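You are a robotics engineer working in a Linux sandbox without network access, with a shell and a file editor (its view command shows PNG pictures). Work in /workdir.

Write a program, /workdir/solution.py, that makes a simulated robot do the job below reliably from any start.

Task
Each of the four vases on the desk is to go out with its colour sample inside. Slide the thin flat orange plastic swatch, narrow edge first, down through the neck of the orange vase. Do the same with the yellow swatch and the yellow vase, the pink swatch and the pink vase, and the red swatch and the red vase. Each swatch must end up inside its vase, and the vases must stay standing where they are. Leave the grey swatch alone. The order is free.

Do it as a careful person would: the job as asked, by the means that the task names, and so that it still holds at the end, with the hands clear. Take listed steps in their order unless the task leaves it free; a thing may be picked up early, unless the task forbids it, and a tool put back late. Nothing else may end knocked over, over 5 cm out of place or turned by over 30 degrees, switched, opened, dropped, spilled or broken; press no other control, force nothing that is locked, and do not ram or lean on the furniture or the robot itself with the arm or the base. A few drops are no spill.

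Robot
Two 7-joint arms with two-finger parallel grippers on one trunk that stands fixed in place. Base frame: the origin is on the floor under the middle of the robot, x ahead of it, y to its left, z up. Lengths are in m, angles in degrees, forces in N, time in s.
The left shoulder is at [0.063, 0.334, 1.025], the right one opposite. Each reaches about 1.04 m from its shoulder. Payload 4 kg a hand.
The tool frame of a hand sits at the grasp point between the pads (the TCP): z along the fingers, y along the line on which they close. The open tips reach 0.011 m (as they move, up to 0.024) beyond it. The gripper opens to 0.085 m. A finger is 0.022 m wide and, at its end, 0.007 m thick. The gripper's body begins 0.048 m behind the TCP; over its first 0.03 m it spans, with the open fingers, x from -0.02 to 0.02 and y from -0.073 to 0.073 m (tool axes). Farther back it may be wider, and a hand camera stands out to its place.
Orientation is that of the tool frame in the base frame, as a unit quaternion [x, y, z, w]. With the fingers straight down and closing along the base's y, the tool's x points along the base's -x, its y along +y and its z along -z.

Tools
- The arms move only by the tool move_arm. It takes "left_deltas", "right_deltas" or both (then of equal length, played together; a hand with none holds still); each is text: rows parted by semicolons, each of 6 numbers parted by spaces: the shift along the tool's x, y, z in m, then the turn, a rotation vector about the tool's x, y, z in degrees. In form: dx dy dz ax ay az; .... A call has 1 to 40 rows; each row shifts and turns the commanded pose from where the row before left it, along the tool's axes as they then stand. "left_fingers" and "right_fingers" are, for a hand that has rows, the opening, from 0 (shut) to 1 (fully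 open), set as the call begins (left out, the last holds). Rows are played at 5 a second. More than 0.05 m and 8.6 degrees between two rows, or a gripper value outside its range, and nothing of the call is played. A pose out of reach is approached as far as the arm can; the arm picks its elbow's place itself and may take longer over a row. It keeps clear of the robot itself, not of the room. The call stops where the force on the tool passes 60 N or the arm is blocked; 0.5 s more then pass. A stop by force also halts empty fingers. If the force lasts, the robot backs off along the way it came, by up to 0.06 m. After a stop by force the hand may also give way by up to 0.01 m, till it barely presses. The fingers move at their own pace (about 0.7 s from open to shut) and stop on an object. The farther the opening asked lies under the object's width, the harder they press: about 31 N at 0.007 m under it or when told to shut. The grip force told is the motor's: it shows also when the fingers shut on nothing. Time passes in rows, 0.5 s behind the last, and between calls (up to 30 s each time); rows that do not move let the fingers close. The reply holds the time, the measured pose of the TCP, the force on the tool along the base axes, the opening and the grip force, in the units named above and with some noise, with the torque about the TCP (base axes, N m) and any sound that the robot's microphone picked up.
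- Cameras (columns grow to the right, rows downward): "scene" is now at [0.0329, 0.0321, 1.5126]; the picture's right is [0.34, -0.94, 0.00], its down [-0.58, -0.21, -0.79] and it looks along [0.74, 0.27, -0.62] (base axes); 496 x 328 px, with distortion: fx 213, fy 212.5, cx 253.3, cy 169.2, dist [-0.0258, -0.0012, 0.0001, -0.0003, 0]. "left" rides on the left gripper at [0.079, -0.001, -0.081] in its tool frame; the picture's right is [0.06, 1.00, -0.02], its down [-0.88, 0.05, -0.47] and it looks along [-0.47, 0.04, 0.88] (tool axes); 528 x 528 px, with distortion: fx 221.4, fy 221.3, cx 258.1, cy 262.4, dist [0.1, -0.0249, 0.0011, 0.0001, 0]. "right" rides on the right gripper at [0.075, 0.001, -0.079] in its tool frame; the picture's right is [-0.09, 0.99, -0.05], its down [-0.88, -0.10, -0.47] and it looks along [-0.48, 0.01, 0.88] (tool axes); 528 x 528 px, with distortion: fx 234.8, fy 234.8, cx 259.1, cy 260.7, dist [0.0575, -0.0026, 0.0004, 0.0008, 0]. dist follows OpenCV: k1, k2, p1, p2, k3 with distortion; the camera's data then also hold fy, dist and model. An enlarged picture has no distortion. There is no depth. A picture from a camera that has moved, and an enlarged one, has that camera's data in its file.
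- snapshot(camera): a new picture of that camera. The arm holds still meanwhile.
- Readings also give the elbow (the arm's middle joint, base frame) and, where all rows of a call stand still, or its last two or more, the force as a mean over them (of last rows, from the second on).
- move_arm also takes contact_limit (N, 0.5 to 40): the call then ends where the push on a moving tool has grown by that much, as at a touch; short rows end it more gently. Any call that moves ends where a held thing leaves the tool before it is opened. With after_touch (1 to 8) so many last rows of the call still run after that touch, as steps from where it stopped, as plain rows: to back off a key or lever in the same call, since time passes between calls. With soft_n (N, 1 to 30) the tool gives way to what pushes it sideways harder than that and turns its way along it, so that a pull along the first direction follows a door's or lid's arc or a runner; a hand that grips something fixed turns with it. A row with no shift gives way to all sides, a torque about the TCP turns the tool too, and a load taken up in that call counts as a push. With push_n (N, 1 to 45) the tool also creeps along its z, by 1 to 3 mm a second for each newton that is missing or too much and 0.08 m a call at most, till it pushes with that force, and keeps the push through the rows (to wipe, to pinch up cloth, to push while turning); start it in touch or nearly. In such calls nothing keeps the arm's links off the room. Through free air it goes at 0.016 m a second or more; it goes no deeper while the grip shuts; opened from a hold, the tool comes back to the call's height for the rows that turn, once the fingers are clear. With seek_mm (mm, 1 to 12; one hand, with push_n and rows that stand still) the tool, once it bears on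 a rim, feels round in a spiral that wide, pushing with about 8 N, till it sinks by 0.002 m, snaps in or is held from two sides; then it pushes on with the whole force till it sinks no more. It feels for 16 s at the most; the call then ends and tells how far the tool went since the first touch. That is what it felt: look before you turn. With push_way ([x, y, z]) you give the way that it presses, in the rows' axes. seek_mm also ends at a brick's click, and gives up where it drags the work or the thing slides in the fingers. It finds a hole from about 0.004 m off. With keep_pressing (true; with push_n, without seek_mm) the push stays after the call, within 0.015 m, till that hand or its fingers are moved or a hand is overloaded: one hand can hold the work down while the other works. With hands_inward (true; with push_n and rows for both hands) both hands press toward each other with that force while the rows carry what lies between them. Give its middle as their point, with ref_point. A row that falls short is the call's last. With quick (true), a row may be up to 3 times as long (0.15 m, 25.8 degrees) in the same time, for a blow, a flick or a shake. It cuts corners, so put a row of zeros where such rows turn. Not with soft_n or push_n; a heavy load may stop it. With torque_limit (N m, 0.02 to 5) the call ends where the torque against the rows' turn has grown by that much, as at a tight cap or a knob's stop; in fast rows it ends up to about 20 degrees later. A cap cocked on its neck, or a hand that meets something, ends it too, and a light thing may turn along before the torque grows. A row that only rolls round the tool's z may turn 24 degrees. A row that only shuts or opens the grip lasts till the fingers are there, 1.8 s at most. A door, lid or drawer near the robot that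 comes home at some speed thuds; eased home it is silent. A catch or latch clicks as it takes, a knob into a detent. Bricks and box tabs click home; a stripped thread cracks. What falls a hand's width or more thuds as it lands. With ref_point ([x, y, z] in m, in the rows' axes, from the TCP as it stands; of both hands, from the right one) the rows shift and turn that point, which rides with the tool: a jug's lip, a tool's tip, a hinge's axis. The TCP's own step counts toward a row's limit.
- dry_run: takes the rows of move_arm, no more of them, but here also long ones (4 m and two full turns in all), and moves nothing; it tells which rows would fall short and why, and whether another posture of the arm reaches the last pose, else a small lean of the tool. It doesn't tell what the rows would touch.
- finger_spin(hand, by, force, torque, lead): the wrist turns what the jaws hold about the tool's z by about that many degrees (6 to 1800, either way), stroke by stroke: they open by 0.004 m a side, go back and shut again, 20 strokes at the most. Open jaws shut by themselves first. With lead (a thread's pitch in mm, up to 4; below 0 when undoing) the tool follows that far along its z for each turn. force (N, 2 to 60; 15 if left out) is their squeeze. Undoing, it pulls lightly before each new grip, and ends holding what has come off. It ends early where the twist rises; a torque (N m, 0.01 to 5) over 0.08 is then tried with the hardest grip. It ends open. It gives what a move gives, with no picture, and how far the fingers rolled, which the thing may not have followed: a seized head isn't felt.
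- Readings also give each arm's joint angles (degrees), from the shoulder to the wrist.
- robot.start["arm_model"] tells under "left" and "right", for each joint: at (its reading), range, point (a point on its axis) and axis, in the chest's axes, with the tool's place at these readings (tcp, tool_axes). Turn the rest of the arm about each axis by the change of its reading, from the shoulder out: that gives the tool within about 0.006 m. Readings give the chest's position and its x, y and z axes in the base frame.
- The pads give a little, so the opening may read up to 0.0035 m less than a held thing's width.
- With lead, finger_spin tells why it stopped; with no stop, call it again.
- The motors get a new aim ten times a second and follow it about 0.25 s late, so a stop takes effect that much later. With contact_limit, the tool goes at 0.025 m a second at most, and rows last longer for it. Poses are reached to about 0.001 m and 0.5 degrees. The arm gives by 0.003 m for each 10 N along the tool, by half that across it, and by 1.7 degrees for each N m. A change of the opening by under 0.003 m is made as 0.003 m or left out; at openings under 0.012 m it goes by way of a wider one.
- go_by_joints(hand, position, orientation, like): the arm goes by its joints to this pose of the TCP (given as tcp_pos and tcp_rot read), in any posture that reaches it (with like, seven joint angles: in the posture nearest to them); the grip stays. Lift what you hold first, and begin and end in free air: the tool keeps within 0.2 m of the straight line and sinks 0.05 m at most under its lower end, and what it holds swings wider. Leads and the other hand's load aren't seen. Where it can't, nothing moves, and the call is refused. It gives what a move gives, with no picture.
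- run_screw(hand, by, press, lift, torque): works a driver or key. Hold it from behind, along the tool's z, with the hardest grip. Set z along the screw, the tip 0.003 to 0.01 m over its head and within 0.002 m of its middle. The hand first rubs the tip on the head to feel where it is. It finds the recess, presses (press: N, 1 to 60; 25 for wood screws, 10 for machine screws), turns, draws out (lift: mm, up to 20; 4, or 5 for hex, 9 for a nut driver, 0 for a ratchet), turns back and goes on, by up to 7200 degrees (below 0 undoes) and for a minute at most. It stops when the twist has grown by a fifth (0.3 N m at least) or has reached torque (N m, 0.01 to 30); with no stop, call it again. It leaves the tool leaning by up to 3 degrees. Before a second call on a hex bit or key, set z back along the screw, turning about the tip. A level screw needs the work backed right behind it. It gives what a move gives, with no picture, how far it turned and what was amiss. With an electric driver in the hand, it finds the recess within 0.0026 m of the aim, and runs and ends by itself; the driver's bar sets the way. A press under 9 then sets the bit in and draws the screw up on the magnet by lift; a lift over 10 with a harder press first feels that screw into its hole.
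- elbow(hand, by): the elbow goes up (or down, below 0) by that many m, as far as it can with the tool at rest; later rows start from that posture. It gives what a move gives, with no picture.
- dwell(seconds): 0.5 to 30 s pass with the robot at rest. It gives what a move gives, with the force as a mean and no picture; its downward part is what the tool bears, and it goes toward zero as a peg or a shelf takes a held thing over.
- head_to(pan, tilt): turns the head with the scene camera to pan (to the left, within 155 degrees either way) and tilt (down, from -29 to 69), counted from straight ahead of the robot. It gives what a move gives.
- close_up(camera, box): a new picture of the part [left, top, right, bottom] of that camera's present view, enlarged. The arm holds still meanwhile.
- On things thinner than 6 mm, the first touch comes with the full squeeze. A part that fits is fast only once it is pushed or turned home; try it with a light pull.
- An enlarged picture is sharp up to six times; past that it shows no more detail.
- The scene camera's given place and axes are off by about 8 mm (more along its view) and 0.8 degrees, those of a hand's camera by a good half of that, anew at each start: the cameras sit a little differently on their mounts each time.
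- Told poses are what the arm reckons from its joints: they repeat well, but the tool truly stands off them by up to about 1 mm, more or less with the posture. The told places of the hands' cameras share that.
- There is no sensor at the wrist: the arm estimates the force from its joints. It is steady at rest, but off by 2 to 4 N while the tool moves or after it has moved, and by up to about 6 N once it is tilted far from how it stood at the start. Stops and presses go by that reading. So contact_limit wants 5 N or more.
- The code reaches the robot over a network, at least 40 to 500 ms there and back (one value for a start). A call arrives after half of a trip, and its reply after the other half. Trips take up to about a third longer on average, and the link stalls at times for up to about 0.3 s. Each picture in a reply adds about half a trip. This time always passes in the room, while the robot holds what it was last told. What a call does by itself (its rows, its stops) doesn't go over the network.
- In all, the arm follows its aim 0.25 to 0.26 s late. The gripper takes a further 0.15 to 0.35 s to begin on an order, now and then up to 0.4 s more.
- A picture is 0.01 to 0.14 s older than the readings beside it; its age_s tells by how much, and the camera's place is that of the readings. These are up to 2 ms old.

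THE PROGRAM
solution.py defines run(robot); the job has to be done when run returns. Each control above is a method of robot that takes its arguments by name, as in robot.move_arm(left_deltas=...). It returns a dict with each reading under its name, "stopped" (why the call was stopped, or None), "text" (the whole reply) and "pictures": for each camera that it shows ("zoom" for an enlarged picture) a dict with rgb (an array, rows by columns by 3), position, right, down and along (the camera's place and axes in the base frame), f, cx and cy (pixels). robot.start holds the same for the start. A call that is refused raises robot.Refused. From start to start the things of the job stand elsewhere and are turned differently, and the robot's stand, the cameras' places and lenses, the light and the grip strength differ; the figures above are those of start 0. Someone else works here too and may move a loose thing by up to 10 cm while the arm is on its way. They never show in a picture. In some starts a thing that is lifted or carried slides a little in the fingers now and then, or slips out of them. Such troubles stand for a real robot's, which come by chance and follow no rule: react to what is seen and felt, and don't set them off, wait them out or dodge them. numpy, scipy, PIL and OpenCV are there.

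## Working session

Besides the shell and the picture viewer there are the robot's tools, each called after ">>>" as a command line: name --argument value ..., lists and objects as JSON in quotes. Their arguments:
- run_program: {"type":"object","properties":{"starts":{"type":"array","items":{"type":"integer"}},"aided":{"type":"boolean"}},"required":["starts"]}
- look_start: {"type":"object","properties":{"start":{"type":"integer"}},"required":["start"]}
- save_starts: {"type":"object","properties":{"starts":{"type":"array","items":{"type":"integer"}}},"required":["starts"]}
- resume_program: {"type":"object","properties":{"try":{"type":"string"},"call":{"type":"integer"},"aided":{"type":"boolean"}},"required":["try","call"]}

Start 0 reads:
time: 0.0
left_tcp_pos: [0.331, 0.1791, 1.2244]
left_tcp_rot: [-0.002, 1.0, 0.002, -0.002]
left_force: [0.0, 0.0, 0.0]
left_torque: [0.0, 0.0, 0.0]
left_grip_width: 0.0851
left_finger_force: 0.0
left_joint angles: [34.4, 1.2, 5.7, 72.5, -0.1, 106.6, 151.2]
left_elbow: [0.0709, 0.329, 1.4448]
right_tcp_pos: [0.4614, -0.5837, 1.1268]
right_tcp_rot: [0.0, 1.0, 0.0, 0.0]
right_force: [0.0, 0.0, 0.0]
right_torque: [0.0, 0.0, 0.0]
right_grip_width: 0.0851
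right_finger_force: 0.1
right_joint angles: [-12.7, 23.9, 33.8, 64.3, -13.0, 95.4, -137.0]
right_elbow: [0.2281, -0.3749, 1.4078]
chest position: [-0.0001, -0.0, 1.0248]
chest axes: [[1.0, -0.0001, 0.0], [0.0001, 1.0, 0.0], [0.0, 0.0, 1.0]]
head pan, tilt: [19.9, 38.0]
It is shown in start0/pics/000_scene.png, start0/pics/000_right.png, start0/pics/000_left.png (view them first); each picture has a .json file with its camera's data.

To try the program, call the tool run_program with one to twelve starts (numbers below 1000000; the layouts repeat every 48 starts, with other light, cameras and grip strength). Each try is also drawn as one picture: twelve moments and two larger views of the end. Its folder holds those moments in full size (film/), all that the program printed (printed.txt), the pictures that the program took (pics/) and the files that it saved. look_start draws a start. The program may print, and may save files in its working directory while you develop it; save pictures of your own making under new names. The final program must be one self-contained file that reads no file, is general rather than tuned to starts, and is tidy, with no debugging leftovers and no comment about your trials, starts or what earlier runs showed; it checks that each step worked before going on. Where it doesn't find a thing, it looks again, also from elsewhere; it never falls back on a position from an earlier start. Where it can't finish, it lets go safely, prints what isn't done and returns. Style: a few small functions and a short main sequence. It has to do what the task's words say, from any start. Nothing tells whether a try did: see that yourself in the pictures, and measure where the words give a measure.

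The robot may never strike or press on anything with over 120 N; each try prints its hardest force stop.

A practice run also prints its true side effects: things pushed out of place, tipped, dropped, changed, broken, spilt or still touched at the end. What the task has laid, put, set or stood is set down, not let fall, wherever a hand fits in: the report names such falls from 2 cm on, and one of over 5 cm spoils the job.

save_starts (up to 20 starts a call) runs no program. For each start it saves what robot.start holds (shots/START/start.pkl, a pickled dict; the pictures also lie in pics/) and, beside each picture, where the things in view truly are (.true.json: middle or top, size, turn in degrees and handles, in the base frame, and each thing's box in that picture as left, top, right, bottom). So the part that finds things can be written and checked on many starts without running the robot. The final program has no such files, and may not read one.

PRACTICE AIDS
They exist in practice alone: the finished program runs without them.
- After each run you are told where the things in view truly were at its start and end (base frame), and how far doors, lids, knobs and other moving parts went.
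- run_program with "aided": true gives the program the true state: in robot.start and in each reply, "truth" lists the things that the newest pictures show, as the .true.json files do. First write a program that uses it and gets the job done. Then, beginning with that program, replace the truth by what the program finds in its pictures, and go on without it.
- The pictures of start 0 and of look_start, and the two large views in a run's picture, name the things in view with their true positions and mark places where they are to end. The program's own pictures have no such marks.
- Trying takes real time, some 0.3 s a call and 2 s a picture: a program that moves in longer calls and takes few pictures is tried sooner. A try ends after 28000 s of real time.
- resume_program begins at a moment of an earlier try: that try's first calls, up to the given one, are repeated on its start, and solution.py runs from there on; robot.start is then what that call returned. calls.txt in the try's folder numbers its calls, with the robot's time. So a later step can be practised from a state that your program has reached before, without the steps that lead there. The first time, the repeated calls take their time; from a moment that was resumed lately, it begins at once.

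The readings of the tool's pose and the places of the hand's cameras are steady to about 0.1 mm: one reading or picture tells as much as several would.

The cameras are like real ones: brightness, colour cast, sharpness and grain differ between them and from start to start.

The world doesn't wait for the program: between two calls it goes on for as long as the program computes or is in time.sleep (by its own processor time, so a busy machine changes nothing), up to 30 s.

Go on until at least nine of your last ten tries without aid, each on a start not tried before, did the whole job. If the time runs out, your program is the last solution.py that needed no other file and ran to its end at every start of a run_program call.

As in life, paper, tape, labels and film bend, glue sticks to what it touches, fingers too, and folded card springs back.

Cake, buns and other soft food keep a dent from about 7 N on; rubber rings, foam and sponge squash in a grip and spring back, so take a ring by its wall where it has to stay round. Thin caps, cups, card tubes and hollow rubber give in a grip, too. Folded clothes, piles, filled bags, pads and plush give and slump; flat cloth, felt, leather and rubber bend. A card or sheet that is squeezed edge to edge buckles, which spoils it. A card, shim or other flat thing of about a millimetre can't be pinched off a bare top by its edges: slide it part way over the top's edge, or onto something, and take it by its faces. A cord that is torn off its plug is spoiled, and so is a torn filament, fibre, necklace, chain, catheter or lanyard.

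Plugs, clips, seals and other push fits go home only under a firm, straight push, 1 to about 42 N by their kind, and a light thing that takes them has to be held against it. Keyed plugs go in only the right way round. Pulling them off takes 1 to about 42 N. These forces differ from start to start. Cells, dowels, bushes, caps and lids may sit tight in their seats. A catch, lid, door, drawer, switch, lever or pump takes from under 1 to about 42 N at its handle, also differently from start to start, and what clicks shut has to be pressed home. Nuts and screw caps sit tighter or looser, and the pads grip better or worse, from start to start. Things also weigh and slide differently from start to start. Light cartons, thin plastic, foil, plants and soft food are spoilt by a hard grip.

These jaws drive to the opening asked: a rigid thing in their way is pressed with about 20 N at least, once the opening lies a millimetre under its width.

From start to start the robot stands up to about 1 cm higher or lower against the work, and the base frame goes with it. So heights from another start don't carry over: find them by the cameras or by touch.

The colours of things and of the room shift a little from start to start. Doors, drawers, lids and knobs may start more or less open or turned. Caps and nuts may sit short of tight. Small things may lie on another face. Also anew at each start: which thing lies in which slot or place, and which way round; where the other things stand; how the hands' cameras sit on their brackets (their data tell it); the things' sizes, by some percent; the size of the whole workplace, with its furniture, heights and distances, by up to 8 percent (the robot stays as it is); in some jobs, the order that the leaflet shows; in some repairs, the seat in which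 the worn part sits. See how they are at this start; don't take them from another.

View /workdir/start0/pics/000_scene.png

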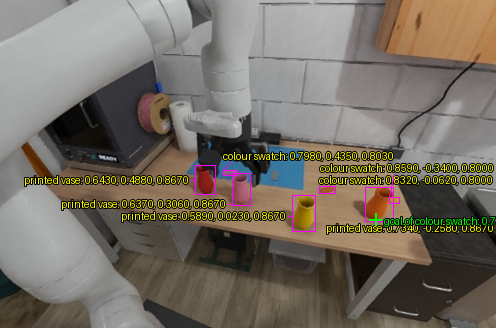

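View /workdir/start0/pics/000_right.png

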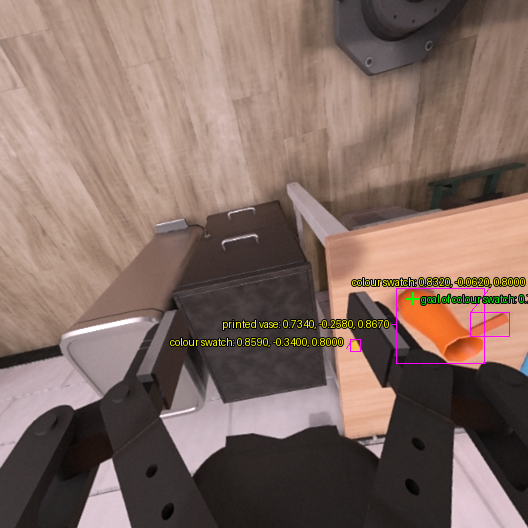

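View /workdir/start0/pics/000_left.png

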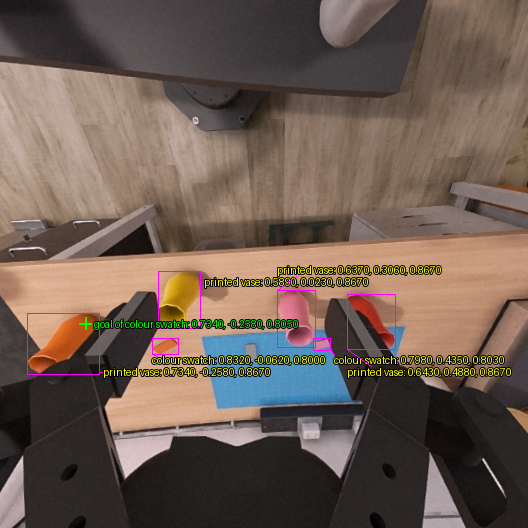

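```bash
cd /workdir; ls -laR . | head -50; for f in start0/pics/*.json; do echo $f; cat $f; echo; done; nproc; free -g; python3 -c "import cv2,scipy,numpy,sys; print(cv2.__version__, scipy.__version__, numpy.__version__, sys.version)"; pip list 2>/dev/null
```

```text
.:
total 16
drwxr-xr-x  4 agent agent 4096 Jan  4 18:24 .
drwxr-xr-x 22 root  root  4096 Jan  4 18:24 ..
drwxr-xr-x  2 agent agent 4096 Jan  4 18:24 pics
drwxr-xr-x  3 agent agent 4096 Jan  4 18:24 start0

./pics:
total 8
drwxr-xr-x 2 agent agent 4096 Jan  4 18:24 .
drwxr-xr-x 4 agent agent 4096 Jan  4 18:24 ..

./start0:
total 12
drwxr-xr-x 3 agent agent 4096 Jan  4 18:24 .
drwxr-xr-x 4 agent agent 4096 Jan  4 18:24 ..
drwxr-xr-x 2 agent agent 4096 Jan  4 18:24 pics

./start0/pics:
total 964
drwxr-xr-x 2 agent agent   4096 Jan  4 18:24 .
drwxr-xr-x 3 agent agent   4096 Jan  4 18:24 ..
-rw-r--r-- 1 agent agent    272 Jan  1  1970 000_left.json
-rw-r--r-- 1 agent agent 384812 Jan  1  1970 000_left.png
-rw-r--r-- 1 agent agent    277 Jan  1  1970 000_right.json
-rw-r--r-- 1 agent agent 354274 Jan  1  1970 000_right.png
-rw-r--r-- 1 agent agent    278 Jan  1  1970 000_scene.json
-rw-r--r-- 1 agent agent 221296 Jan  1  1970 000_scene.png
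start0/pics/000_left.json
{"position": [0.2539, 0.1781, 1.3056], "right": [-0.0668, 0.9976, 0.0209], "down": [0.8819, 0.0492, 0.4689], "along": [0.4668, 0.0498, -0.883], "f": 221.4, "cx": 258.1, "cy": 262.4, "fy": 221.3, "dist": [0.1, -0.0249, 0.0011, 0.0001, 0], "model": "radial", "age_s": 0.049}
start0/pics/000_right.json
{"position": [0.3857, -0.5828, 1.2056], "right": [0.0868, 0.9948, 0.0532], "down": [0.8756, -0.1016, 0.4721], "along": [0.4751, 0.0056, -0.8799], "f": 234.8, "cx": 259.1, "cy": 260.7, "fy": 234.8, "dist": [0.0575, -0.0026, 0.0004, 0.0008, 0], "model": "radial", "age_s": 0.031}
start0/pics/000_scene.json
{"position": [0.0329, 0.0321, 1.5126], "right": [0.3397, -0.9405, 0.0], "down": [-0.5794, -0.2093, -0.7877], "along": [0.7408, 0.2676, -0.6161], "f": 213.0, "cx": 253.3, "cy": 169.2, "fy": 212.5, "dist": [-0.0258, -0.0012, 0.0001, -0.0003, 0], "model": "radial", "age_s": 0.028}
2
               total        used        free      shared  buff/cache   available
Mem:               3           0           3           0           0           3
Swap:              0           0           0
4.12.0 1.16.1 2.3.5 3.13.15 (main, Aug  5 2026, 12:25:43) [GCC 15.3.0]
```

>>> save_starts --starts '[0,1,2,3,4,5,6,7,8,9,10,11,12,13,14,15,16,17,18,19]'

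```text
shots/0: start.pkl, pics/000_scene.true.json, pics/000_right.true.json, pics/000_left.true.json
shots/1: start.pkl, pics/000_scene.true.json, pics/000_right.true.json, pics/000_left.true.json
shots/2: start.pkl, pics/000_scene.true.json, pics/000_right.true.json, pics/000_left.true.json
shots/3: start.pkl, pics/000_scene.true.json, pics/000_right.true.json, pics/000_left.true.json
shots/4: start.pkl, pics/000_scene.true.json, pics/000_right.true.json, pics/000_left.true.json
shots/5: start.pkl, pics/000_scene.true.json, pics/000_right.true.json, pics/000_left.true.json
shots/6: start.pkl, pics/000_scene.true.json, pics/000_right.true.json, pics/000_left.true.json
shots/7: start.pkl, pics/000_scene.true.json, pics/000_right.true.json, pics/000_left.true.json
shots/8: start.pkl, pics/000_scene.true.json, pics/000_right.true.json, pics/000_left.true.json
shots/9: start.pkl, pics/000_scene.true.json, pics/000_right.true.json, pics/000_left.true.json
shots/10: start.pkl, pics/000_scene.true.json, pics/000_right.true.json, pics/000_left.true.json
shots/11: start.pkl, pics/000_scene.true.json, pics/000_right.true.json, pics/000_left.true.json
shots/12: start.pkl, pics/000_scene.true.json, pics/000_right.true.json, pics/000_left.true.json
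shots/13: start.pkl, pics/000_scene.true.json, pics/000_right.true.json, pics/000_left.true.json
shots/14: start.pkl, pics/000_scene.true.json, pics/000_right.true.json, pics/000_left.true.json
shots/15: start.pkl, pics/000_scene.true.json, pics/000_right.true.json, pics/000_left.true.json
shots/16: start.pkl, pics/000_scene.true.json, pics/000_right.true.json, pics/000_left.true.json
shots/17: start.pkl, pics/000_scene.true.json, pics/000_right.true.json, pics/000_left.true.json
shots/18: start.pkl, pics/000_scene.true.json, pics/000_right.true.json, pics/000_left.true.json
shots/19: start.pkl, pics/000_scene.true.json, pics/000_right.true.json, pics/000_left.true.json
```

```bash
cd /workdir; ls shots/0/pics; for f in shots/0/pics/*.true.json; do echo $f; cat $f; echo; done; python3 -c "
import pickle
d=pickle.load(open('shots/0/start.pkl','rb'))
for k,v in d.items():
    if k=='pictures':
        for c,p in v.items(): print(c,{a:(b if a!='rgb' else b.shape) for a,b in p.items()})
    else: print(k,repr(v))
"
```

```text
000_left.json
000_left.png
000_left.true.json
000_right.json
000_right.png
000_right.true.json
000_scene.json
000_scene.png
000_scene.true.json
shots/0/pics/000_left.true.json
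{"time_s": 0.0, "things": [{"name": "colour swatch", "centre": [0.832, -0.062, 0.8], "size": [0.074, 0.032, 0.005], "yaw": -54.0, "tilt": 0, "foot_top_z": [0.797, 0.803], "box": [152, 338, 178, 354]}, {"name": "printed vase", "centre": [0.734, -0.258, 0.867], "size": [0.085, 0.085, 0.138], "yaw": 18.0, "tilt": 0, "foot_top_z": [0.797, 0.936], "box": [27, 313, 99, 374]}, {"name": "colour swatch", "centre": [0.859, -0.34, 0.8], "size": [0.074, 0.032, 0.005], "yaw": 102.0, "tilt": 0, "foot_top_z": [0.797, 0.803]}, {"name": "printed vase", "centre": [0.589, 0.023, 0.867], "size": [0.085, 0.085, 0.138], "yaw": -42.0, "tilt": 0, "foot_top_z": [0.797, 0.936], "box": [158, 271, 200, 328]}, {"name": "colour swatch", "centre": [0.798, 0.435, 0.803], "size": [0.074, 0.032, 0.005], "yaw": -67.0, "tilt": 0, "foot_top_z": [0.8, 0.806], "box": [313, 338, 330, 350]}, {"name": "printed vase", "centre": [0.637, 0.306, 0.867], "size": [0.085, 0.085, 0.138], "yaw": 133.0, "tilt": 0, "foot_top_z": [0.797, 0.936], "box": [277, 290, 315, 347]}, {"name": "printed vase", "centre": [0.643, 0.488, 0.867], "size": [0.085, 0.085, 0.138], "yaw": 107.0, "tilt": 0, "foot_top_z": [0.797, 0.936], "box": [347, 294, 395, 349]}]}
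shots/0/pics/000_right.true.json
{"time_s": 0.0, "things": [{"name": "colour swatch", "centre": [0.832, -0.062, 0.8], "size": [0.074, 0.032, 0.005], "yaw": -54.0, "tilt": 0, "foot_top_z": [0.797, 0.803], "box": [470, 312, 509, 336]}, {"name": "printed vase", "centre": [0.734, -0.258, 0.867], "size": [0.085, 0.085, 0.138], "yaw": 18.0, "tilt": 0, "foot_top_z": [0.797, 0.936], "box": [396, 288, 484, 363]}, {"name": "colour swatch", "centre": [0.859, -0.34, 0.8], "size": [0.074, 0.032, 0.005], "yaw": 102.0, "tilt": 0, "foot_top_z": [0.797, 0.803], "box": [350, 339, 360, 351]}, {"name": "printed vase", "centre": [0.589, 0.023, 0.867], "size": [0.085, 0.085, 0.138], "yaw": -42.0, "tilt": 0, "foot_top_z": [0.797, 0.936]}, {"name": "colour swatch", "centre": [0.798, 0.435, 0.803], "size": [0.074, 0.032, 0.005], "yaw": -67.0, "tilt": 0, "foot_top_z": [0.8, 0.806]}, {"name": "printed vase", "centre": [0.637, 0.306, 0.867], "size": [0.085, 0.085, 0.138], "yaw": 133.0, "tilt": 0, "foot_top_z": [0.797, 0.936]}, {"name": "printed vase", "centre": [0.643, 0.488, 0.867], "size": [0.085, 0.085, 0.138], "yaw": 107.0, "tilt": 0, "foot_top_z": [0.797, 0.936]}]}
shots/0/pics/000_scene.true.json
{"time_s": 0.0, "things": [{"name": "colour swatch", "centre": [0.832, -0.062, 0.8], "size": [0.074, 0.032, 0.005], "yaw": -54.0, "tilt": 0, "foot_top_z": [0.797, 0.803], "box": [319, 186, 335, 193]}, {"name": "printed vase", "centre": [0.734, -0.258, 0.867], "size": [0.085, 0.085, 0.138], "yaw": 18.0, "tilt": 0, "foot_top_z": [0.797, 0.936], "box": [365, 187, 393, 221]}, {"name": "colour swatch", "centre": [0.859, -0.34, 0.8], "size": [0.074, 0.032, 0.005], "yaw": 102.0, "tilt": 0, "foot_top_z": [0.797, 0.803], "box": [389, 197, 399, 203]}, {"name": "printed vase", "centre": [0.589, 0.023, 0.867], "size":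 [0.085, 0.085, 0.138], "yaw": -42.0, "tilt": 0, "foot_top_z": [0.797, 0.936], "box": [292, 195, 315, 231]}, {"name": "colour swatch", "centre": [0.798, 0.435, 0.803], "size": [0.074, 0.032, 0.005], "yaw": -67.0, "tilt": 0, "foot_top_z": [0.8, 0.806], "box": [223, 170, 237, 175]}, {"name": "printed vase", "centre": [0.637, 0.306, 0.867], "size": [0.085, 0.085, 0.138], "yaw": 133.0, "tilt": 0, "foot_top_z": [0.797, 0.936], "box": [232, 173, 250, 205]}, {"name": "printed vase", "centre": [0.643, 0.488, 0.867], "size": [0.085, 0.085, 0.138], "yaw": 107.0, "tilt": 0, "foot_top_z": [0.797, 0.936], "box": [195, 165, 215, 194]}]}
stopped None
text 'time: 0.0\nleft_tcp_pos: [0.331, 0.1791, 1.2244]\nleft_tcp_rot: [-0.002, 1.0, 0.002, -0.002]\nleft_force: [0.0, 0.0, 0.0]\nleft_torque: [0.0, 0.0, 0.0]\nleft_grip_width: 0.0851\nleft_finger_force: 0.0\nleft_joint angles: [34.4, 1.2, 5.7, 72.5, -0.1, 106.6, 151.2]\nleft_elbow: [0.0709, 0.329, 1.4448]\nright_tcp_pos: [0.4614, -0.5837, 1.1268]\nright_tcp_rot: [0.0, 1.0, 0.0, 0.0]\nright_force: [0.0, 0.0, 0.0]\nright_torque: [0.0, 0.0, 0.0]\nright_grip_width: 0.0851\nright_finger_force: 0.1\nright_joint angles: [-12.7, 23.9, 33.8, 64.3, -13.0, 95.4, -137.0]\nright_elbow: [0.2281, -0.3749, 1.4078]\nchest position: [-0.0001, -0.0, 1.0248]\nchest axes: [[1.0, -0.0001, 0.0], [0.0001, 1.0, 0.0], [0.0, 0.0, 1.0]]\nhead pan, tilt: [19.9, 38.0]'
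time 0.0
left_tcp_pos [0.331, 0.1791, 1.2244]
left_tcp_rot [-0.002, 1.0, 0.002, -0.002]
left_force [0.0, 0.0, 0.0]
left_torque [0.0, 0.0, 0.0]
left_grip_width 0.0851
left_finger_force 0.0
left_joint angles [34.4, 1.2, 5.7, 72.5, -0.1, 106.6, 151.2]
left_elbow [0.0709, 0.329, 1.4448]
right_tcp_pos [0.4614, -0.5837, 1.1268]
right_tcp_rot [0.0, 1.0, 0.0, 0.0]
right_force [0.0, 0.0, 0.0]
right_torque [0.0, 0.0, 0.0]
right_grip_width 0.0851
right_finger_force 0.1
right_joint angles [-12.7, 23.9, 33.8, 64.3, -13.0, 95.4, -137.0]
right_elbow [0.2281, -0.3749, 1.4078]
chest position [-0.0001, -0.0, 1.0248]
chest axes [[1.0, -0.0001, 0.0], [0.0001, 1.0, 0.0], [0.0, 0.0, 1.0]]
head pan, tilt [19.9, 38.0]
scene {'position': array([0.0329, 0.0321, 1.5126]), 'right': array([ 0.3397, -0.9405,  0.    ]), 'down': array([-0.5794, -0.2093, -0.7877]), 'along': array([ 0.7408,  0.2676, -0.6161]), 'f': 213.0, 'cx': 253.3, 'cy': 169.2, 'fy': 212.5, 'dist': array([-0.0258, -0.0012,  0.0001, -0.0003,  0.    ]), 'model': 'radial', 'age_s': 0.028, 'rgb': (328, 496, 3)}
right {'position': array([ 0.3857, -0.5828,  1.2056]), 'right': array([0.0868, 0.9948, 0.0532]), 'down': array([ 0.8756, -0.1016,  0.4721]), 'along': array([ 0.4751,  0.0056, -0.8799]), 'f': 234.8, 'cx': 259.1, 'cy': 260.7, 'fy': 234.8, 'dist': array([ 0.0575, -0.0026,  0.0004,  0.0008,  0.    ]), 'model': 'radial', 'age_s': 0.031, 'rgb': (528, 528, 3)}
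left {'position': array([0.2539, 0.1781, 1.3056]), 'right': array([-0.0668,  0.9976,  0.0209]), 'down': array([0.8819, 0.0492, 0.4689]), 'along': array([ 0.4668,  0.0498, -0.883 ]), 'f': 221.4, 'cx': 258.1, 'cy': 262.4, 'fy': 221.3, 'dist': array([ 0.1   , -0.0249,  0.0011,  0.0001,  0.    ]), 'model': 'radial', 'age_s': 0.049, 'rgb': (528, 528, 3)}
arm_model {'left': {'at': [34.38, 1.16, 5.73, 72.49, -0.08, 106.59, 151.17], 'range': [[-175.0, 175.0], [-126.0, 126.0], [-175.0, 175.0], [2.0, 145.0], [-175.0, 175.0], [-117.0, 117.0], [-175.0, 175.0]], 'point': [[0.06, 0.33, -0.1284], [0.063, 0.3344, 0.0], [0.0702, 0.3373, 0.2103], [0.0706, 0.3293, 0.4207], [0.243, 0.2277, 0.4793], [0.3321, 0.1788, 0.5092], [0.3315, 0.1791, 0.3417]], 'axis': [[0.0, 0.0, -1.0], [0.5646, 0.8253, 0.0], [0.0167, -0.0114, 0.9998], [0.4794, 0.8776, 0.002], [0.8418, -0.4605, 0.2816], [0.4798, 0.8774, 0.0007], [-0.0033, 0.0026, -1.0]], 'slides': [False, False, False, False, False, False, False], 'tcp': [0.331, 0.1794, 0.1997], 'tool_axes': [[-1.0, -0.0027, 0.0033], [-0.0027, 1.0, 0.0027], [-0.0033, 0.0026, -1.0]]}, 'right': {'at': [-12.75, 23.86, 33.81, 64.26, -13.04, 95.38, -137.02], 'range': [[-175.0, 175.0], [-126.0, 126.0], [-175.0, 175.0], [2.0, 145.0], [-175.0, 175.0], [-117.0, 117.0], [-175.0, 175.0]], 'point': [[0.06, -0.33, -0.1284], [0.0588, -0.3352, 0.0], [0.1404, -0.3602, 0.1924], [0.2278, -0.3746, 0.3834], [0.3839, -0.5116, 0.4016], [0.4612, -0.5834, 0.4116], [0.4613, -0.5834, 0.2441]], 'axis': [[0.0, 0.0, 1.0], [0.2207, 0.9753, 0.0], [-0.3946, 0.0893, -0.9145], [0.6797, 0.6981, -0.2251], [-0.7283, 0.6787, -0.0944], [0.6818, 0.7316, -0.0005], [-0.0001, 0.0008, 1.0]], 'slides': [False, False, False, False, False, False, False], 'tcp': [0.4613, -0.5835, 0.1021], 'tool_axes': [[-1.0, 0.0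, -0.0001], [0.0, 1.0, -0.0008], [0.0001, -0.0008, -1.0]]}}
```

>>> save_starts --starts '[20,21,22,23,24,25,26,27,28,29,30,31,32,33,34,35]'

```text
shots/20: start.pkl, pics/000_scene.true.json, pics/000_right.true.json, pics/000_left.true.json
shots/21: start.pkl, pics/000_scene.true.json, pics/000_right.true.json, pics/000_left.true.json
shots/22: start.pkl, pics/000_scene.true.json, pics/000_right.true.json, pics/000_left.true.json
shots/23: start.pkl, pics/000_scene.true.json, pics/000_right.true.json, pics/000_left.true.json
shots/24: start.pkl, pics/000_scene.true.json, pics/000_right.true.json, pics/000_left.true.json
shots/25: start.pkl, pics/000_scene.true.json, pics/000_right.true.json, pics/000_left.true.json
shots/26: start.pkl, pics/000_scene.true.json, pics/000_right.true.json, pics/000_left.true.json
shots/27: start.pkl, pics/000_scene.true.json, pics/000_right.true.json, pics/000_left.true.json
shots/28: start.pkl, pics/000_scene.true.json, pics/000_right.true.json, pics/000_left.true.json
shots/29: start.pkl, pics/000_scene.true.json, pics/000_right.true.json, pics/000_left.true.json
shots/30: start.pkl, pics/000_scene.true.json, pics/000_right.true.json, pics/000_left.true.json
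shots/31: start.pkl, pics/000_scene.true.json, pics/000_right.true.json, pics/000_left.true.json
shots/32: start.pkl, pics/000_scene.true.json, pics/000_right.true.json, pics/000_left.true.json
shots/33: start.pkl, pics/000_scene.true.json, pics/000_right.true.json, pics/000_left.true.json
shots/34: start.pkl, pics/000_scene.true.json, pics/000_right.true.json, pics/000_left.true.json
shots/35: start.pkl, pics/000_scene.true.json, pics/000_right.true.json, pics/000_left.true.json
```

```bash
cd /workdir; mkdir -p dev; cat > dev/summ.py <<'E'
import pickle,json,glob
for s in range(36):
    d=pickle.load(open(f'shots/{s}/start.pkl','rb'))
    t=json.load(open(f'shots/{s}/pics/000_scene.true.json'))['things']
    print(s,'L',d['left_tcp_pos'],d['left_tcp_rot'],'R',d['right_tcp_pos'],d['right_tcp_rot'],d['head pan, tilt'], d['chest position'])
    v=[x for x in t if 'vase' in x['name']]; w=[x for x in t if 'swatch' in x['name']]
    print('   V',v[0]['size'],v[0]['foot_top_z'],[x['centre'][:2] for x in v])
    if w: print('   S',w[0]['size'],[(x['centre'],x['yaw'],x['tilt']) for x in w])
    o=[x for x in t if x not in v+w]
    if o: print(o)
E
python3 dev/summ.py
python3 -c "
import pickle,numpy as np
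from PIL import Image
for k in range(3):
    ims=[pickle.load(open(f'shots/{s}/start.pkl','rb'))['pictures']['scene']['rgb'] for s in range(12*k,12*k+12)]
    print([i.shape for i in ims])
    Image.fromarray(np.vstack([np.hstack(ims[3*i:3*i+3]) for i in range(4)])).save(f'dev/m{k}.png')
"
```

```text
0 L [0.331, 0.1791, 1.2244] [-0.002, 1.0, 0.002, -0.002] R [0.4614, -0.5837, 1.1268] [0.0, 1.0, 0.0, 0.0] [19.9, 38.0] [-0.0001, -0.0, 1.0248]
   V [0.085, 0.085, 0.138] [0.797, 0.936] [[0.734, -0.258], [0.589, 0.023], [0.637, 0.306], [0.643, 0.488]]
   S [0.074, 0.032, 0.005] [([0.832, -0.062, 0.8], -54.0, 0), ([0.859, -0.34, 0.8], 102.0, 0), ([0.798, 0.435, 0.803], -67.0, 0)]
1 L [0.327, 0.1865, 1.1953] [0.001, 1.0, -0.001, 0.001] R [0.3492, -0.527, 1.1438] [-0.002, 1.0, -0.002, 0.001] [9.9, 52.0] [-0.0, -0.0001, 1.025]
   V [0.089, 0.089, 0.145] [0.807, 0.952] [[0.647, -0.247], [0.68, -0.043], [0.621, 0.28], [0.638, 0.448]]
   S [0.078, 0.033, 0.006] [([0.801, -0.183, 0.81], -167.0, 0), ([0.767, -0.282, 0.81], -141.0, 0), ([0.809, 0.389, 0.813], -83.0, 0), ([0.771, 0.547, 0.813], 152.0, 0)]
2 L [0.4377, 0.1392, 1.1321] [0.0, 1.0, 0.0, 0.0] R [0.4284, -0.1649, 1.1336] [-0.002, 1.0, 0.0, 0.0] [1.8, 44.9] [0.0001, -0.0001, 1.0248]
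   V [0.073, 0.073, 0.12] [0.711, 0.83] [[0.709, -0.353], [0.59, -0.089], [0.725, 0.125], [0.731, 0.276]]
   S [0.064, 0.027, 0.005] [([0.812, -0.203, 0.713], 157.0, 0), ([0.811, -0.448, 0.713], -172.0, 0), ([0.879, 0.215, 0.716], -99.0, 0), ([0.859, 0.307, 0.716], 176.0, 0)]
3 L [0.3884, 0.2461, 1.1369] [-0.001, 1.0, 0.0, 0.0] R [0.449, -0.603, 1.0925] [0.0, 1.0, -0.001, 0.0] [1.9, 52.1] [-0.0001, -0.0001, 1.0248]
   V [0.08, 0.08, 0.13] [0.771, 0.901] [[0.735, -0.238], [0.625, -0.031], [0.745, 0.269], [0.748, 0.44]]
   S [0.07, 0.03, 0.005] [([0.847, -0.093, 0.773], 139.0, 0), ([0.869, -0.29, 0.773], 60.0, 0), ([0.882, 0.373, 0.776], 12.0, 0)]
4 L [0.4212, 0.1831, 1.1158] [0.0, 1.0, 0.0, 0.0] R [0.4213, -0.1842, 1.0717] [0.0, 1.0, 0.0, 0.0] [6.8, 43.4] [-0.0, -0.0, 1.0249]
   V [0.075, 0.075, 0.122] [0.693, 0.815] [[0.734, -0.308], [0.615, -0.099], [0.734, 0.158], [0.747, 0.329]]
   S [0.065, 0.028, 0.005] [([0.835, -0.215, 0.695], 5.0, 0), ([0.828, -0.392, 0.695], 62.0, 0), ([0.886, 0.252, 0.698], 86.0, 0), ([0.855, 0.33, 0.698], -177.0, 0)]
5 L [0.4444, 0.117, 1.096] [0.0, 1.0, 0.0, 0.0] R [0.295, -0.5869, 1.1526] [0.0, 1.0, 0.0, 0.001] [1.3, 47.9] [-0.0001, 0.0001, 1.0247]
   V [0.078, 0.078, 0.127] [0.71, 0.837] [[0.698, -0.38], [0.688, -0.173], [0.749, 0.091], [0.775, 0.286]]
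   S [0.068, 0.029, 0.005] [([0.848, -0.313, 0.712], 175.0, 0), ([0.801, -0.421, 0.712], 36.0, 0), ([0.899, 0.21, 0.715], 3.0, 0), ([0.883, 0.265, 0.715], -17.0, 0)]
6 L [0.3252, 0.1883, 1.1974] [0.0, 1.0, -0.001, 0.0] R [0.3225, -0.559, 1.1314] [0.0, 1.0, 0.001, 0.0] [7.5, 39.2] [-0.0002, -0.0, 1.0247]
   V [0.088, 0.088, 0.143] [0.798, 0.941] [[0.669, -0.317], [0.568, -0.108], [0.556, 0.177], [0.684, 0.354]]
   S [0.077, 0.033, 0.005] [([0.775, -0.186, 0.8], -140.0, 0), ([0.774, -0.354, 0.8], 17.0, 0), ([0.83, 0.29, 0.803], -28.0, 0), ([0.815, 0.388, 0.803], -101.0, 0)]
7 L [0.4242, 0.1771, 1.1083] [0.0, 1.0, 0.0, -0.001] R [0.318, -0.5626, 1.1085] [0.0, 1.0, 0.0, 0.0] [10.1, 49.6] [-0.0001, 0.0002, 1.0247]
   V [0.079, 0.079, 0.129] [0.789, 0.917] [[0.726, -0.325], [0.684, -0.124], [0.637, 0.171], [0.724, 0.387]]
   S [0.069, 0.03, 0.005] [([0.868, -0.239, 0.791], -16.0, 0), ([0.852, -0.365, 0.791], 146.0, 0), ([0.862, 0.297, 0.794], 48.0, 0), ([0.861, 0.385, 0.794], 125.0, 0)]
8 L [0.3603, 0.1054, 1.176] [-0.001, 1.0, 0.0, -0.001] R [0.3009, -0.5817, 1.0912] [-0.001, 1.0, 0.001, 0.0] [-6.7, 42.2] [-0.0, 0.0001, 1.0247]
   V [0.077, 0.077, 0.126] [0.774, 0.9] [[0.681, -0.403], [0.64, -0.163], [0.638, 0.148], [0.733, 0.319]]
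   S [0.068, 0.029, 0.005] [([0.857, -0.309, 0.777], 11.0, 0), ([0.813, -0.406, 0.777], -101.0, 0), ([0.844, 0.167, 0.779], 40.0, 0)]
9 L [0.3306, 0.1809, 1.1834] [-0.001, 1.0, 0.0, 0.0] R [0.3408, -0.5391, 1.1594] [0.0, 1.0, 0.0, 0.0] [9.9, 49.0] [0.0001, -0.0, 1.0247]
   V [0.083, 0.083, 0.135] [0.797, 0.933] [[0.733, -0.24], [0.754, -0.06], [0.622, 0.23], [0.682, 0.453]]
   S [0.073, 0.031, 0.005] [([0.913, -0.183, 0.8], -40.0, 0), ([0.866, -0.305, 0.8], 168.0, 0), ([0.881, 0.33, 0.803], 95.0, 0), ([0.841, 0.496, 0.803], -3.0, 0)]
10 L [0.5013, 0.2105, 1.0607] [-0.001, 1.0, 0.0, 0.001] R [0.4856, -0.2437, 1.0702] [-0.001, 1.0, 0.0, 0.0] [10.1, 45.0] [0.0001, 0.0001, 1.0249]
   V [0.07, 0.07, 0.114] [0.692, 0.806] [[0.677, -0.283], [0.615, -0.094], [0.675, 0.145], [0.737, 0.332]]
   S [0.061, 0.026, 0.004] [([0.784, -0.179, 0.694], 17.0, 0), ([0.774, -0.306, 0.694], 1.0, 0), ([0.842, 0.217, 0.697], 147.0, 0)]
11 L [0.4827, 0.2492, 1.0399] [0.0, 1.0, 0.0, -0.001] R [0.4227, -0.1812, 1.1136] [0.0, 1.0, 0.0, 0.0] [3.3, 56.3] [-0.0, -0.0, 1.0248]
   V [0.072, 0.072, 0.118] [0.695, 0.813] [[0.649, -0.288], [0.61, -0.101], [0.688, 0.167], [0.733, 0.342]]
   S [0.063, 0.027, 0.005] [([0.77, -0.24, 0.697], -152.0, 0), ([0.718, -0.378, 0.697], 24.0, 0), ([0.835, 0.242, 0.7], 158.0, 0), ([0.825, 0.334, 0.7], 147.0, 0)]
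12 L [0.4176, 0.194, 1.1226] [-0.002, 1.0, 0.0, 0.0] R [0.3009, -0.5788, 1.1016] [0.0, 1.0, 0.0, 0.0] [-4.1, 39.4] [-0.0, -0.0, 1.0248]
   V [0.072, 0.072, 0.117] [0.692, 0.809] [[0.737, -0.355], [0.723, -0.15], [0.638, 0.114], [0.785, 0.296]]
   S [0.063, 0.027, 0.004] [([0.816, -0.281, 0.694], -65.0, 0), ([0.836, -0.413, 0.694], -45.0, 0), ([0.904, 0.212, 0.697], 88.0, 0), ([0.887, 0.345, 0.697], 80.0, 0)]
13 L [0.365, 0.0921, 1.1469] [-0.002, 1.0, -0.001, 0.0] R [0.2969, -0.586, 1.151] [0.001, 1.0, -0.001, 0.0] [-16.3, 45.8] [0.0, -0.0, 1.0247]
   V [0.075, 0.075, 0.123] [0.725, 0.848] [[0.631, -0.377], [0.598, -0.133], [0.688, 0.106], [0.695, 0.259]]
   S [0.066, 0.028, 0.005] [([0.817, -0.265, 0.728], 3.0, 0), ([0.773, -0.497, 0.728], -149.0, 0), ([0.852, 0.231, 0.731], 12.0, 0), ([0.838, 0.311, 0.731], -5.0, 0)]
14 L [0.3135, 0.2081, 1.2315] [0.0, 1.0, 0.0, 0.0] R [0.3482, -0.528, 1.1517] [-0.001, 1.0, 0.0, 0.0] [12.2, 42.9] [-0.0, -0.0, 1.0248]
   V [0.091, 0.091, 0.149] [0.812, 0.961] [[0.732, -0.241], [0.603, -0.011], [0.678, 0.272], [0.703, 0.489]]
   S [0.08, 0.034, 0.006] [([0.829, -0.15, 0.815], 7.0, 0), ([0.794, -0.332, 0.815], -36.0, 0), ([0.829, 0.395, 0.818], -179.0, 0), ([0.808, 0.496, 0.818], -111.0, 0)]
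15 L [0.4214, 0.1827, 1.1283] [0.0, 1.0, -0.001, 0.0] R [0.4037, -0.2182, 1.147] [0.001, 1.0, 0.002, -0.001] [-4.7, 50.1] [-0.0, -0.0001, 1.0247]
   V [0.078, 0.078, 0.127] [0.769, 0.897] [[0.785, -0.421], [0.731, -0.189], [0.66, 0.078], [0.668, 0.328]]
   S [0.068, 0.029, 0.005] [([0.91, -0.308, 0.772], 160.0, 0), ([0.898, -0.428, 0.772], -6.0, 0), ([0.827, 0.239, 0.775], 35.0, 0), ([0.811, 0.364, 0.775], 123.0, 0)]
16 L [0.3297, 0.1806, 1.2157] [0.001, 1.0, 0.0, 0.0] R [0.3183, -0.5639, 1.1074] [0.0, 1.0, 0.0, -0.002] [7.0, 49.7] [0.0, -0.0001, 1.0248]
   V [0.08, 0.08, 0.131] [0.785, 0.916] [[0.766, -0.427], [0.636, -0.104], [0.663, 0.187], [0.708, 0.385]]
   S [0.07, 0.03, 0.005] [([0.851, -0.238, 0.788], 8.0, 0), ([0.874, -0.343, 0.788], 122.0, 0), ([0.865, 0.302, 0.791], -168.0, 0), ([0.849, 0.4, 0.791], 48.0, 0)]
17 L [0.5223, 0.3466, 1.0501] [0.001, 1.0, 0.0, 0.0] R [0.524, -0.1428, 1.0363] [0.0, 1.0, 0.0, 0.0] [-5.5, 43.7] [0.0, -0.0, 1.0247]
   V [0.073, 0.073, 0.118] [0.689, 0.807] [[0.695, -0.254], [0.625, -0.027], [0.665, 0.23], [0.675, 0.384]]
   S [0.064, 0.027, 0.005] [([0.834, -0.134, 0.691], -2.0, 0), ([0.818, -0.228, 0.691], 45.0, 0), ([0.831, 0.334, 0.694], -156.0, 0), ([0.807, 0.417, 0.694], 33.0, 0)]
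18 L [0.4298, 0.1635, 1.1147] [0.0, 1.0, 0.0, 0.0] R [0.3023, -0.5808, 1.1095] [0.0, 1.0, 0.0, 0.0] [-9.5, 45.4] [0.0002, 0.0001, 1.0247]
   V [0.07, 0.07, 0.115] [0.69, 0.805] [[0.749, -0.342], [0.761, -0.131], [0.751, 0.106], [0.783, 0.267]]
   S [0.061, 0.026, 0.004] [([0.837, -0.253, 0.692], 7.0, 0), ([0.837, -0.374, 0.692], 14.0, 0), ([0.9, 0.183, 0.695], -35.0, 0)]
19 L [0.459, 0.2908, 1.0606] [0.0, 1.0, 0.0, 0.0] R [0.4551, -0.5939, 1.0799] [0.0, 1.0, 0.0, 0.0] [-3.9, 49.6] [-0.0001, 0.0, 1.0247]
   V [0.074, 0.074, 0.12] [0.725, 0.845] [[0.717, -0.221], [0.65, 0.007], [0.632, 0.27], [0.64, 0.402]]
   S [0.064, 0.028, 0.005] [([0.749, -0.124, 0.728], 66.0, 0), ([0.791, -0.223, 0.728], 77.0, 0), ([0.775, 0.37, 0.73], 32.0, 0), ([0.747, 0.471, 0.73], -168.0, 0)]
20 L [0.4047, 0.2186, 1.106] [0.0, 1.0, 0.0, 0.0] R [0.3385, -0.5382, 1.0984] [0.001, 1.0, 0.001, 0.0] [-4.9, 55.4] [0.0001, -0.0, 1.025]
   V [0.077, 0.077, 0.125] [0.708, 0.833] [[0.686, -0.206], [0.673, -0.046], [0.64, 0.246], [0.673, 0.389]]
   S [0.067, 0.029, 0.005] [([0.829, -0.145, 0.71], 13.0, 0), ([0.768, -0.307, 0.71], -138.0, 0), ([0.816, 0.36, 0.713], 24.0, 0), ([0.792, 0.422, 0.713], 21.0, 0)]
21 L [0.438, 0.1396, 1.0735] [0.0, 1.0, 0.0, 0.0] R [0.423, -0.1798, 1.1398] [0.0, 1.0, 0.0, 0.0] [3.5, 53.9] [-0.0, -0.0002, 1.0248]
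   V [0.079, 0.079, 0.128] [0.713, 0.842] [[0.702, -0.368], [0.607, -0.189], [0.746, 0.06], [0.763, 0.307]]
   S [0.069, 0.029, 0.005] [([0.79, -0.281, 0.716], 80.0, 0), ([0.776, -0.458, 0.716], 78.0, 0), ([0.901, 0.18, 0.719], 172.0, 0), ([0.887, 0.227, 0.719], -12.0, 0)]
22 L [0.3241, 0.1907, 1.1869] [0.0, 1.0, 0.0, 0.0] R [0.4419, -0.1272, 1.1007] [0.0, 1.0, 0.0, 0.0] [15.9, 47.6] [-0.0001, -0.0001, 1.0248]
   V [0.08, 0.08, 0.131] [0.742, 0.873] [[0.752, -0.16], [0.665, 0.026], [0.708, 0.298], [0.689, 0.448]]
   S [0.07, 0.03, 0.005] [([0.86, -0.079, 0.744], 12.0, 0), ([0.829, 0.428, 0.747], 72.0, 0), ([0.812, 0.492, 0.747], 14.0, 0)]
23 L [0.4446, 0.1173, 1.086] [0.001, 1.0, 0.0, 0.0] R [0.3, -0.5826, 1.1173] [0.001, 1.0, 0.0, 0.0] [0.9, 40.7] [-0.0001, -0.0001, 1.0249]
   V [0.077, 0.077, 0.126] [0.71, 0.836] [[0.742, -0.341], [0.75, -0.142], [0.651, 0.097], [0.771, 0.254]]
   S [0.067, 0.029, 0.005] [([0.847, -0.278, 0.713], 9.0, 0), ([0.839, -0.408, 0.713], 48.0, 0), ([0.903, 0.206, 0.716], 178.0, 0), ([0.874, 0.316, 0.716], -106.0, 0)]
24 L [0.3541, 0.1274, 1.1635] [0.0, 1.0, 0.0, 0.0] R [0.2999, -0.5848, 1.1965] [0.0, 1.0, 0.0, 0.0] [-1.0, 42.8] [-0.0001, -0.0, 1.025]
   V [0.088, 0.088, 0.144] [0.807, 0.951] [[0.63, -0.417], [0.593, -0.198], [0.68, 0.105], [0.692, 0.314]]
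   S [0.077, 0.033, 0.006] [([0.763, -0.325, 0.809], -7.0, 0), ([0.748, -0.42, 0.809], -156.0, 0), ([0.852, 0.217, 0.813], 159.0, 0)]
25 L [0.3409, 0.1595, 1.1936] [-0.001, 1.0, 0.0, 0.0] R [0.4175, -0.1932, 1.1519] [0.0, 1.0, 0.0, 0.0] [-1.0, 52.1] [0.0001, 0.0, 1.0249]
   V [0.076, 0.076, 0.125] [0.78, 0.905] [[0.694, -0.285], [0.711, -0.098], [0.583, 0.191], [0.738, 0.386]]
   S [0.067, 0.029, 0.005] [([0.818, -0.223, 0.783], -22.0, 0), ([0.8, -0.301, 0.783], 72.0, 0), ([0.876, 0.324, 0.786], -169.0, 0), ([0.872, 0.403, 0.786], 83.0, 0)]
26 L [0.4267, 0.1712, 1.12] [0.0, 1.0, 0.0, -0.001] R [0.2982, -0.581, 1.1199] [0.0, 1.0, 0.0, -0.001] [1.2, 45.0] [0.0002, -0.0001, 1.0246]
   V [0.088, 0.088, 0.144] [0.785, 0.929] [[0.619, -0.382], [0.654, -0.186], [0.627, 0.122], [0.69, 0.345]]
   S [0.077, 0.033, 0.006] [([0.779, -0.299, 0.788], -22.0, 0), ([0.729, -0.462, 0.788], 113.0, 0), ([0.847, 0.2, 0.791], -49.0, 0)]
27 L [0.3987, 0.228, 1.1361] [-0.001, 1.0, 0.0, -0.002] R [0.4245, -0.1763, 1.1162] [-0.001, 1.0, 0.0, 0.0] [-1.4, 48.3] [-0.0001, 0.0001, 1.0248]
   V [0.072, 0.072, 0.117] [0.742, 0.859] [[0.776, -0.245], [0.683, -0.086], [0.698, 0.205], [0.741, 0.389]]
   S [0.063, 0.027, 0.004] [([0.891, -0.176, 0.744], -172.0, 0), ([0.864, -0.297, 0.744], -54.0, 0), ([0.881, 0.276, 0.747], -41.0, 0), ([0.862, 0.424, 0.747], 132.0, 0)]
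28 L [0.4184, 0.1905, 1.1458] [0.0, 1.0, 0.0, 0.0] R [0.3241, -0.1913, 1.1993] [0.001, 1.0, 0.0, 0.0] [-6.4, 37.3] [0.0, 0.0, 1.0247]
   V [0.081, 0.081, 0.131] [0.823, 0.955] [[0.71, -0.425], [0.656, -0.148], [0.644, 0.131], [0.761, 0.31]]
   S [0.07, 0.03, 0.005] [([0.824, -0.262, 0.826], 88.0, 0), ([0.835, -0.404, 0.826], -17.0, 0), ([0.872, 0.164, 0.829], 104.0, 0), ([0.891, 0.376, 0.829], 72.0, 0)]
29 L [0.4258, 0.1737, 1.13] [0.0, 1.0, 0.0, 0.0] R [0.3334, -0.1747, 1.208] [0.001, 1.0, 0.0, 0.0] [8.4, 47.9] [0.0, -0.0, 1.0248]
   V [0.083, 0.083, 0.135] [0.782, 0.916] [[0.718, -0.31], [0.701, -0.129], [0.726, 0.143], [0.748, 0.364]]
   S [0.072, 0.031, 0.005] [([0.874, -0.258, 0.784], -10.0, 0), ([0.862, -0.359, 0.784], -62.0, 0), ([0.911, 0.244, 0.787], -140.0, 0), ([0.881, 0.405, 0.787], -60.0, 0)]
30 L [0.3542, 0.1268, 1.2028] [0.0, 1.0, 0.0, 0.0] R [0.3142, -0.5711, 1.1684] [-0.001, 1.0, 0.0, -0.001] [-4.0, 38.0] [-0.0001, -0.0001, 1.025]
   V [0.078, 0.078, 0.127] [0.804, 0.931] [[0.629, -0.327], [0.581, -0.152], [0.692, 0.15], [0.673, 0.347]]
   S [0.068, 0.029, 0.005] [([0.78, -0.279, 0.806], -108.0, 0), ([0.744, -0.412, 0.806], 160.0, 0), ([0.846, 0.274, 0.809], 144.0, 0), ([0.822, 0.362, 0.809], -15.0, 0)]
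31 L [0.3748, 0.2653, 1.1567] [0.002, 1.0, 0.0, 0.0] R [0.3474, -0.529, 1.19] [0.0, 1.0, 0.0, 0.0] [0.8, 38.4] [0.0001, 0.0001, 1.0248]
   V [0.088, 0.088, 0.143] [0.796, 0.939] [[0.703, -0.229], [0.701, -0.024], [0.577, 0.247], [0.653, 0.423]]
   S [0.077, 0.033, 0.005] [([0.812, -0.127, 0.799], 24.0, 0), ([0.804, -0.277, 0.799], 99.0, 0), ([0.781, 0.377, 0.802], 96.0, 0)]
32 L [0.445, 0.1156, 1.1361] [0.0, 1.0, 0.0, 0.0] R [0.4249, -0.1763, 1.136] [0.0, 1.0, 0.0, 0.0] [11.6, 56.0] [-0.0001, -0.0, 1.025]
   V [0.079, 0.079, 0.129] [0.701, 0.831] [[0.673, -0.345], [0.658, -0.156], [0.642, 0.107], [0.709, 0.244]]
   S [0.069, 0.03, 0.005] [([0.788, -0.276, 0.704], 2.0, 0), ([0.765, -0.374, 0.704], -38.0, 0), ([0.831, 0.182, 0.706], 138.0, 0), ([0.834, 0.278, 0.706], -21.0, 0)]
33 L [0.4755, 0.2631, 1.0824] [0.0, 1.0, 0.0, 0.001] R [0.3391, -0.5391, 1.0928] [-0.001, 1.0, 0.0, 0.001] [2.8, 44.9] [0.0002, 0.0, 1.0248]
   V [0.072, 0.072, 0.118] [0.717, 0.835] [[0.748, -0.253], [0.758, -0.017], [0.726, 0.24], [0.707, 0.386]]
   S [0.063, 0.027, 0.005] [([0.873, -0.149, 0.72], -90.0, 0), ([0.891, -0.287, 0.72], 79.0, 0), ([0.843, 0.371, 0.722], -3.0, 0), ([0.818, 0.446, 0.722], -90.0, 0)]
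34 L [0.4684, 0.2749, 1.1003] [0.0, 1.0, 0.0, 0.0] R [0.4472, -0.6048, 1.0858] [0.0, 1.0, 0.0, 0.0] [-2.9, 47.0] [-0.0002, 0.0, 1.0249]
   V [0.073, 0.073, 0.119] [0.701, 0.819] [[0.767, -0.196], [0.665, -0.012], [0.672, 0.228], [0.728, 0.405]]
   S [0.064, 0.027, 0.005] [([0.887, -0.117, 0.703], 3.0, 0), ([0.877, -0.21, 0.703], 79.0, 0), ([0.841, 0.347, 0.706], -150.0, 0)]
35 L [0.4021, 0.2247, 1.1323] [0.0, 1.0, 0.0, 0.0] R [0.3131, -0.5673, 1.0764] [-0.001, 1.0, 0.0, 0.0] [2.0, 42.9] [0.0, 0.0001, 1.0249]
   V [0.079, 0.079, 0.129] [0.709, 0.839] [[0.695, -0.306], [0.678, -0.123], [0.705, 0.137], [0.724, 0.338]]
   S [0.069, 0.03, 0.005] [([0.789, -0.194, 0.712], 0.0, 0), ([0.777, -0.347, 0.712], 117.0, 0), ([0.874, 0.247, 0.715], 160.0, 0), ([0.857, 0.314, 0.715], 20.0, 0)]
[(328, 496, 3), (328, 496, 3), (328, 496, 3), (328, 496, 3), (328, 496, 3), (328, 496, 3), (328, 496, 3), (328, 496, 3), (328, 496, 3), (328, 496, 3), (328, 496, 3), (328, 496, 3)]
[(328, 496, 3), (328, 496, 3), (328, 496, 3), (328, 496, 3), (328, 496, 3), (328, 496, 3), (328, 496, 3), (328, 496, 3), (328, 496, 3), (328, 496, 3), (328, 496, 3), (328, 496, 3)]
[(328, 496, 3), (328, 496, 3), (328, 496, 3), (328, 496, 3), (328, 496, 3), (328, 496, 3), (328, 496, 3), (328, 496, 3), (328, 496, 3), (328, 496, 3), (328, 496, 3), (328, 496, 3)]
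```

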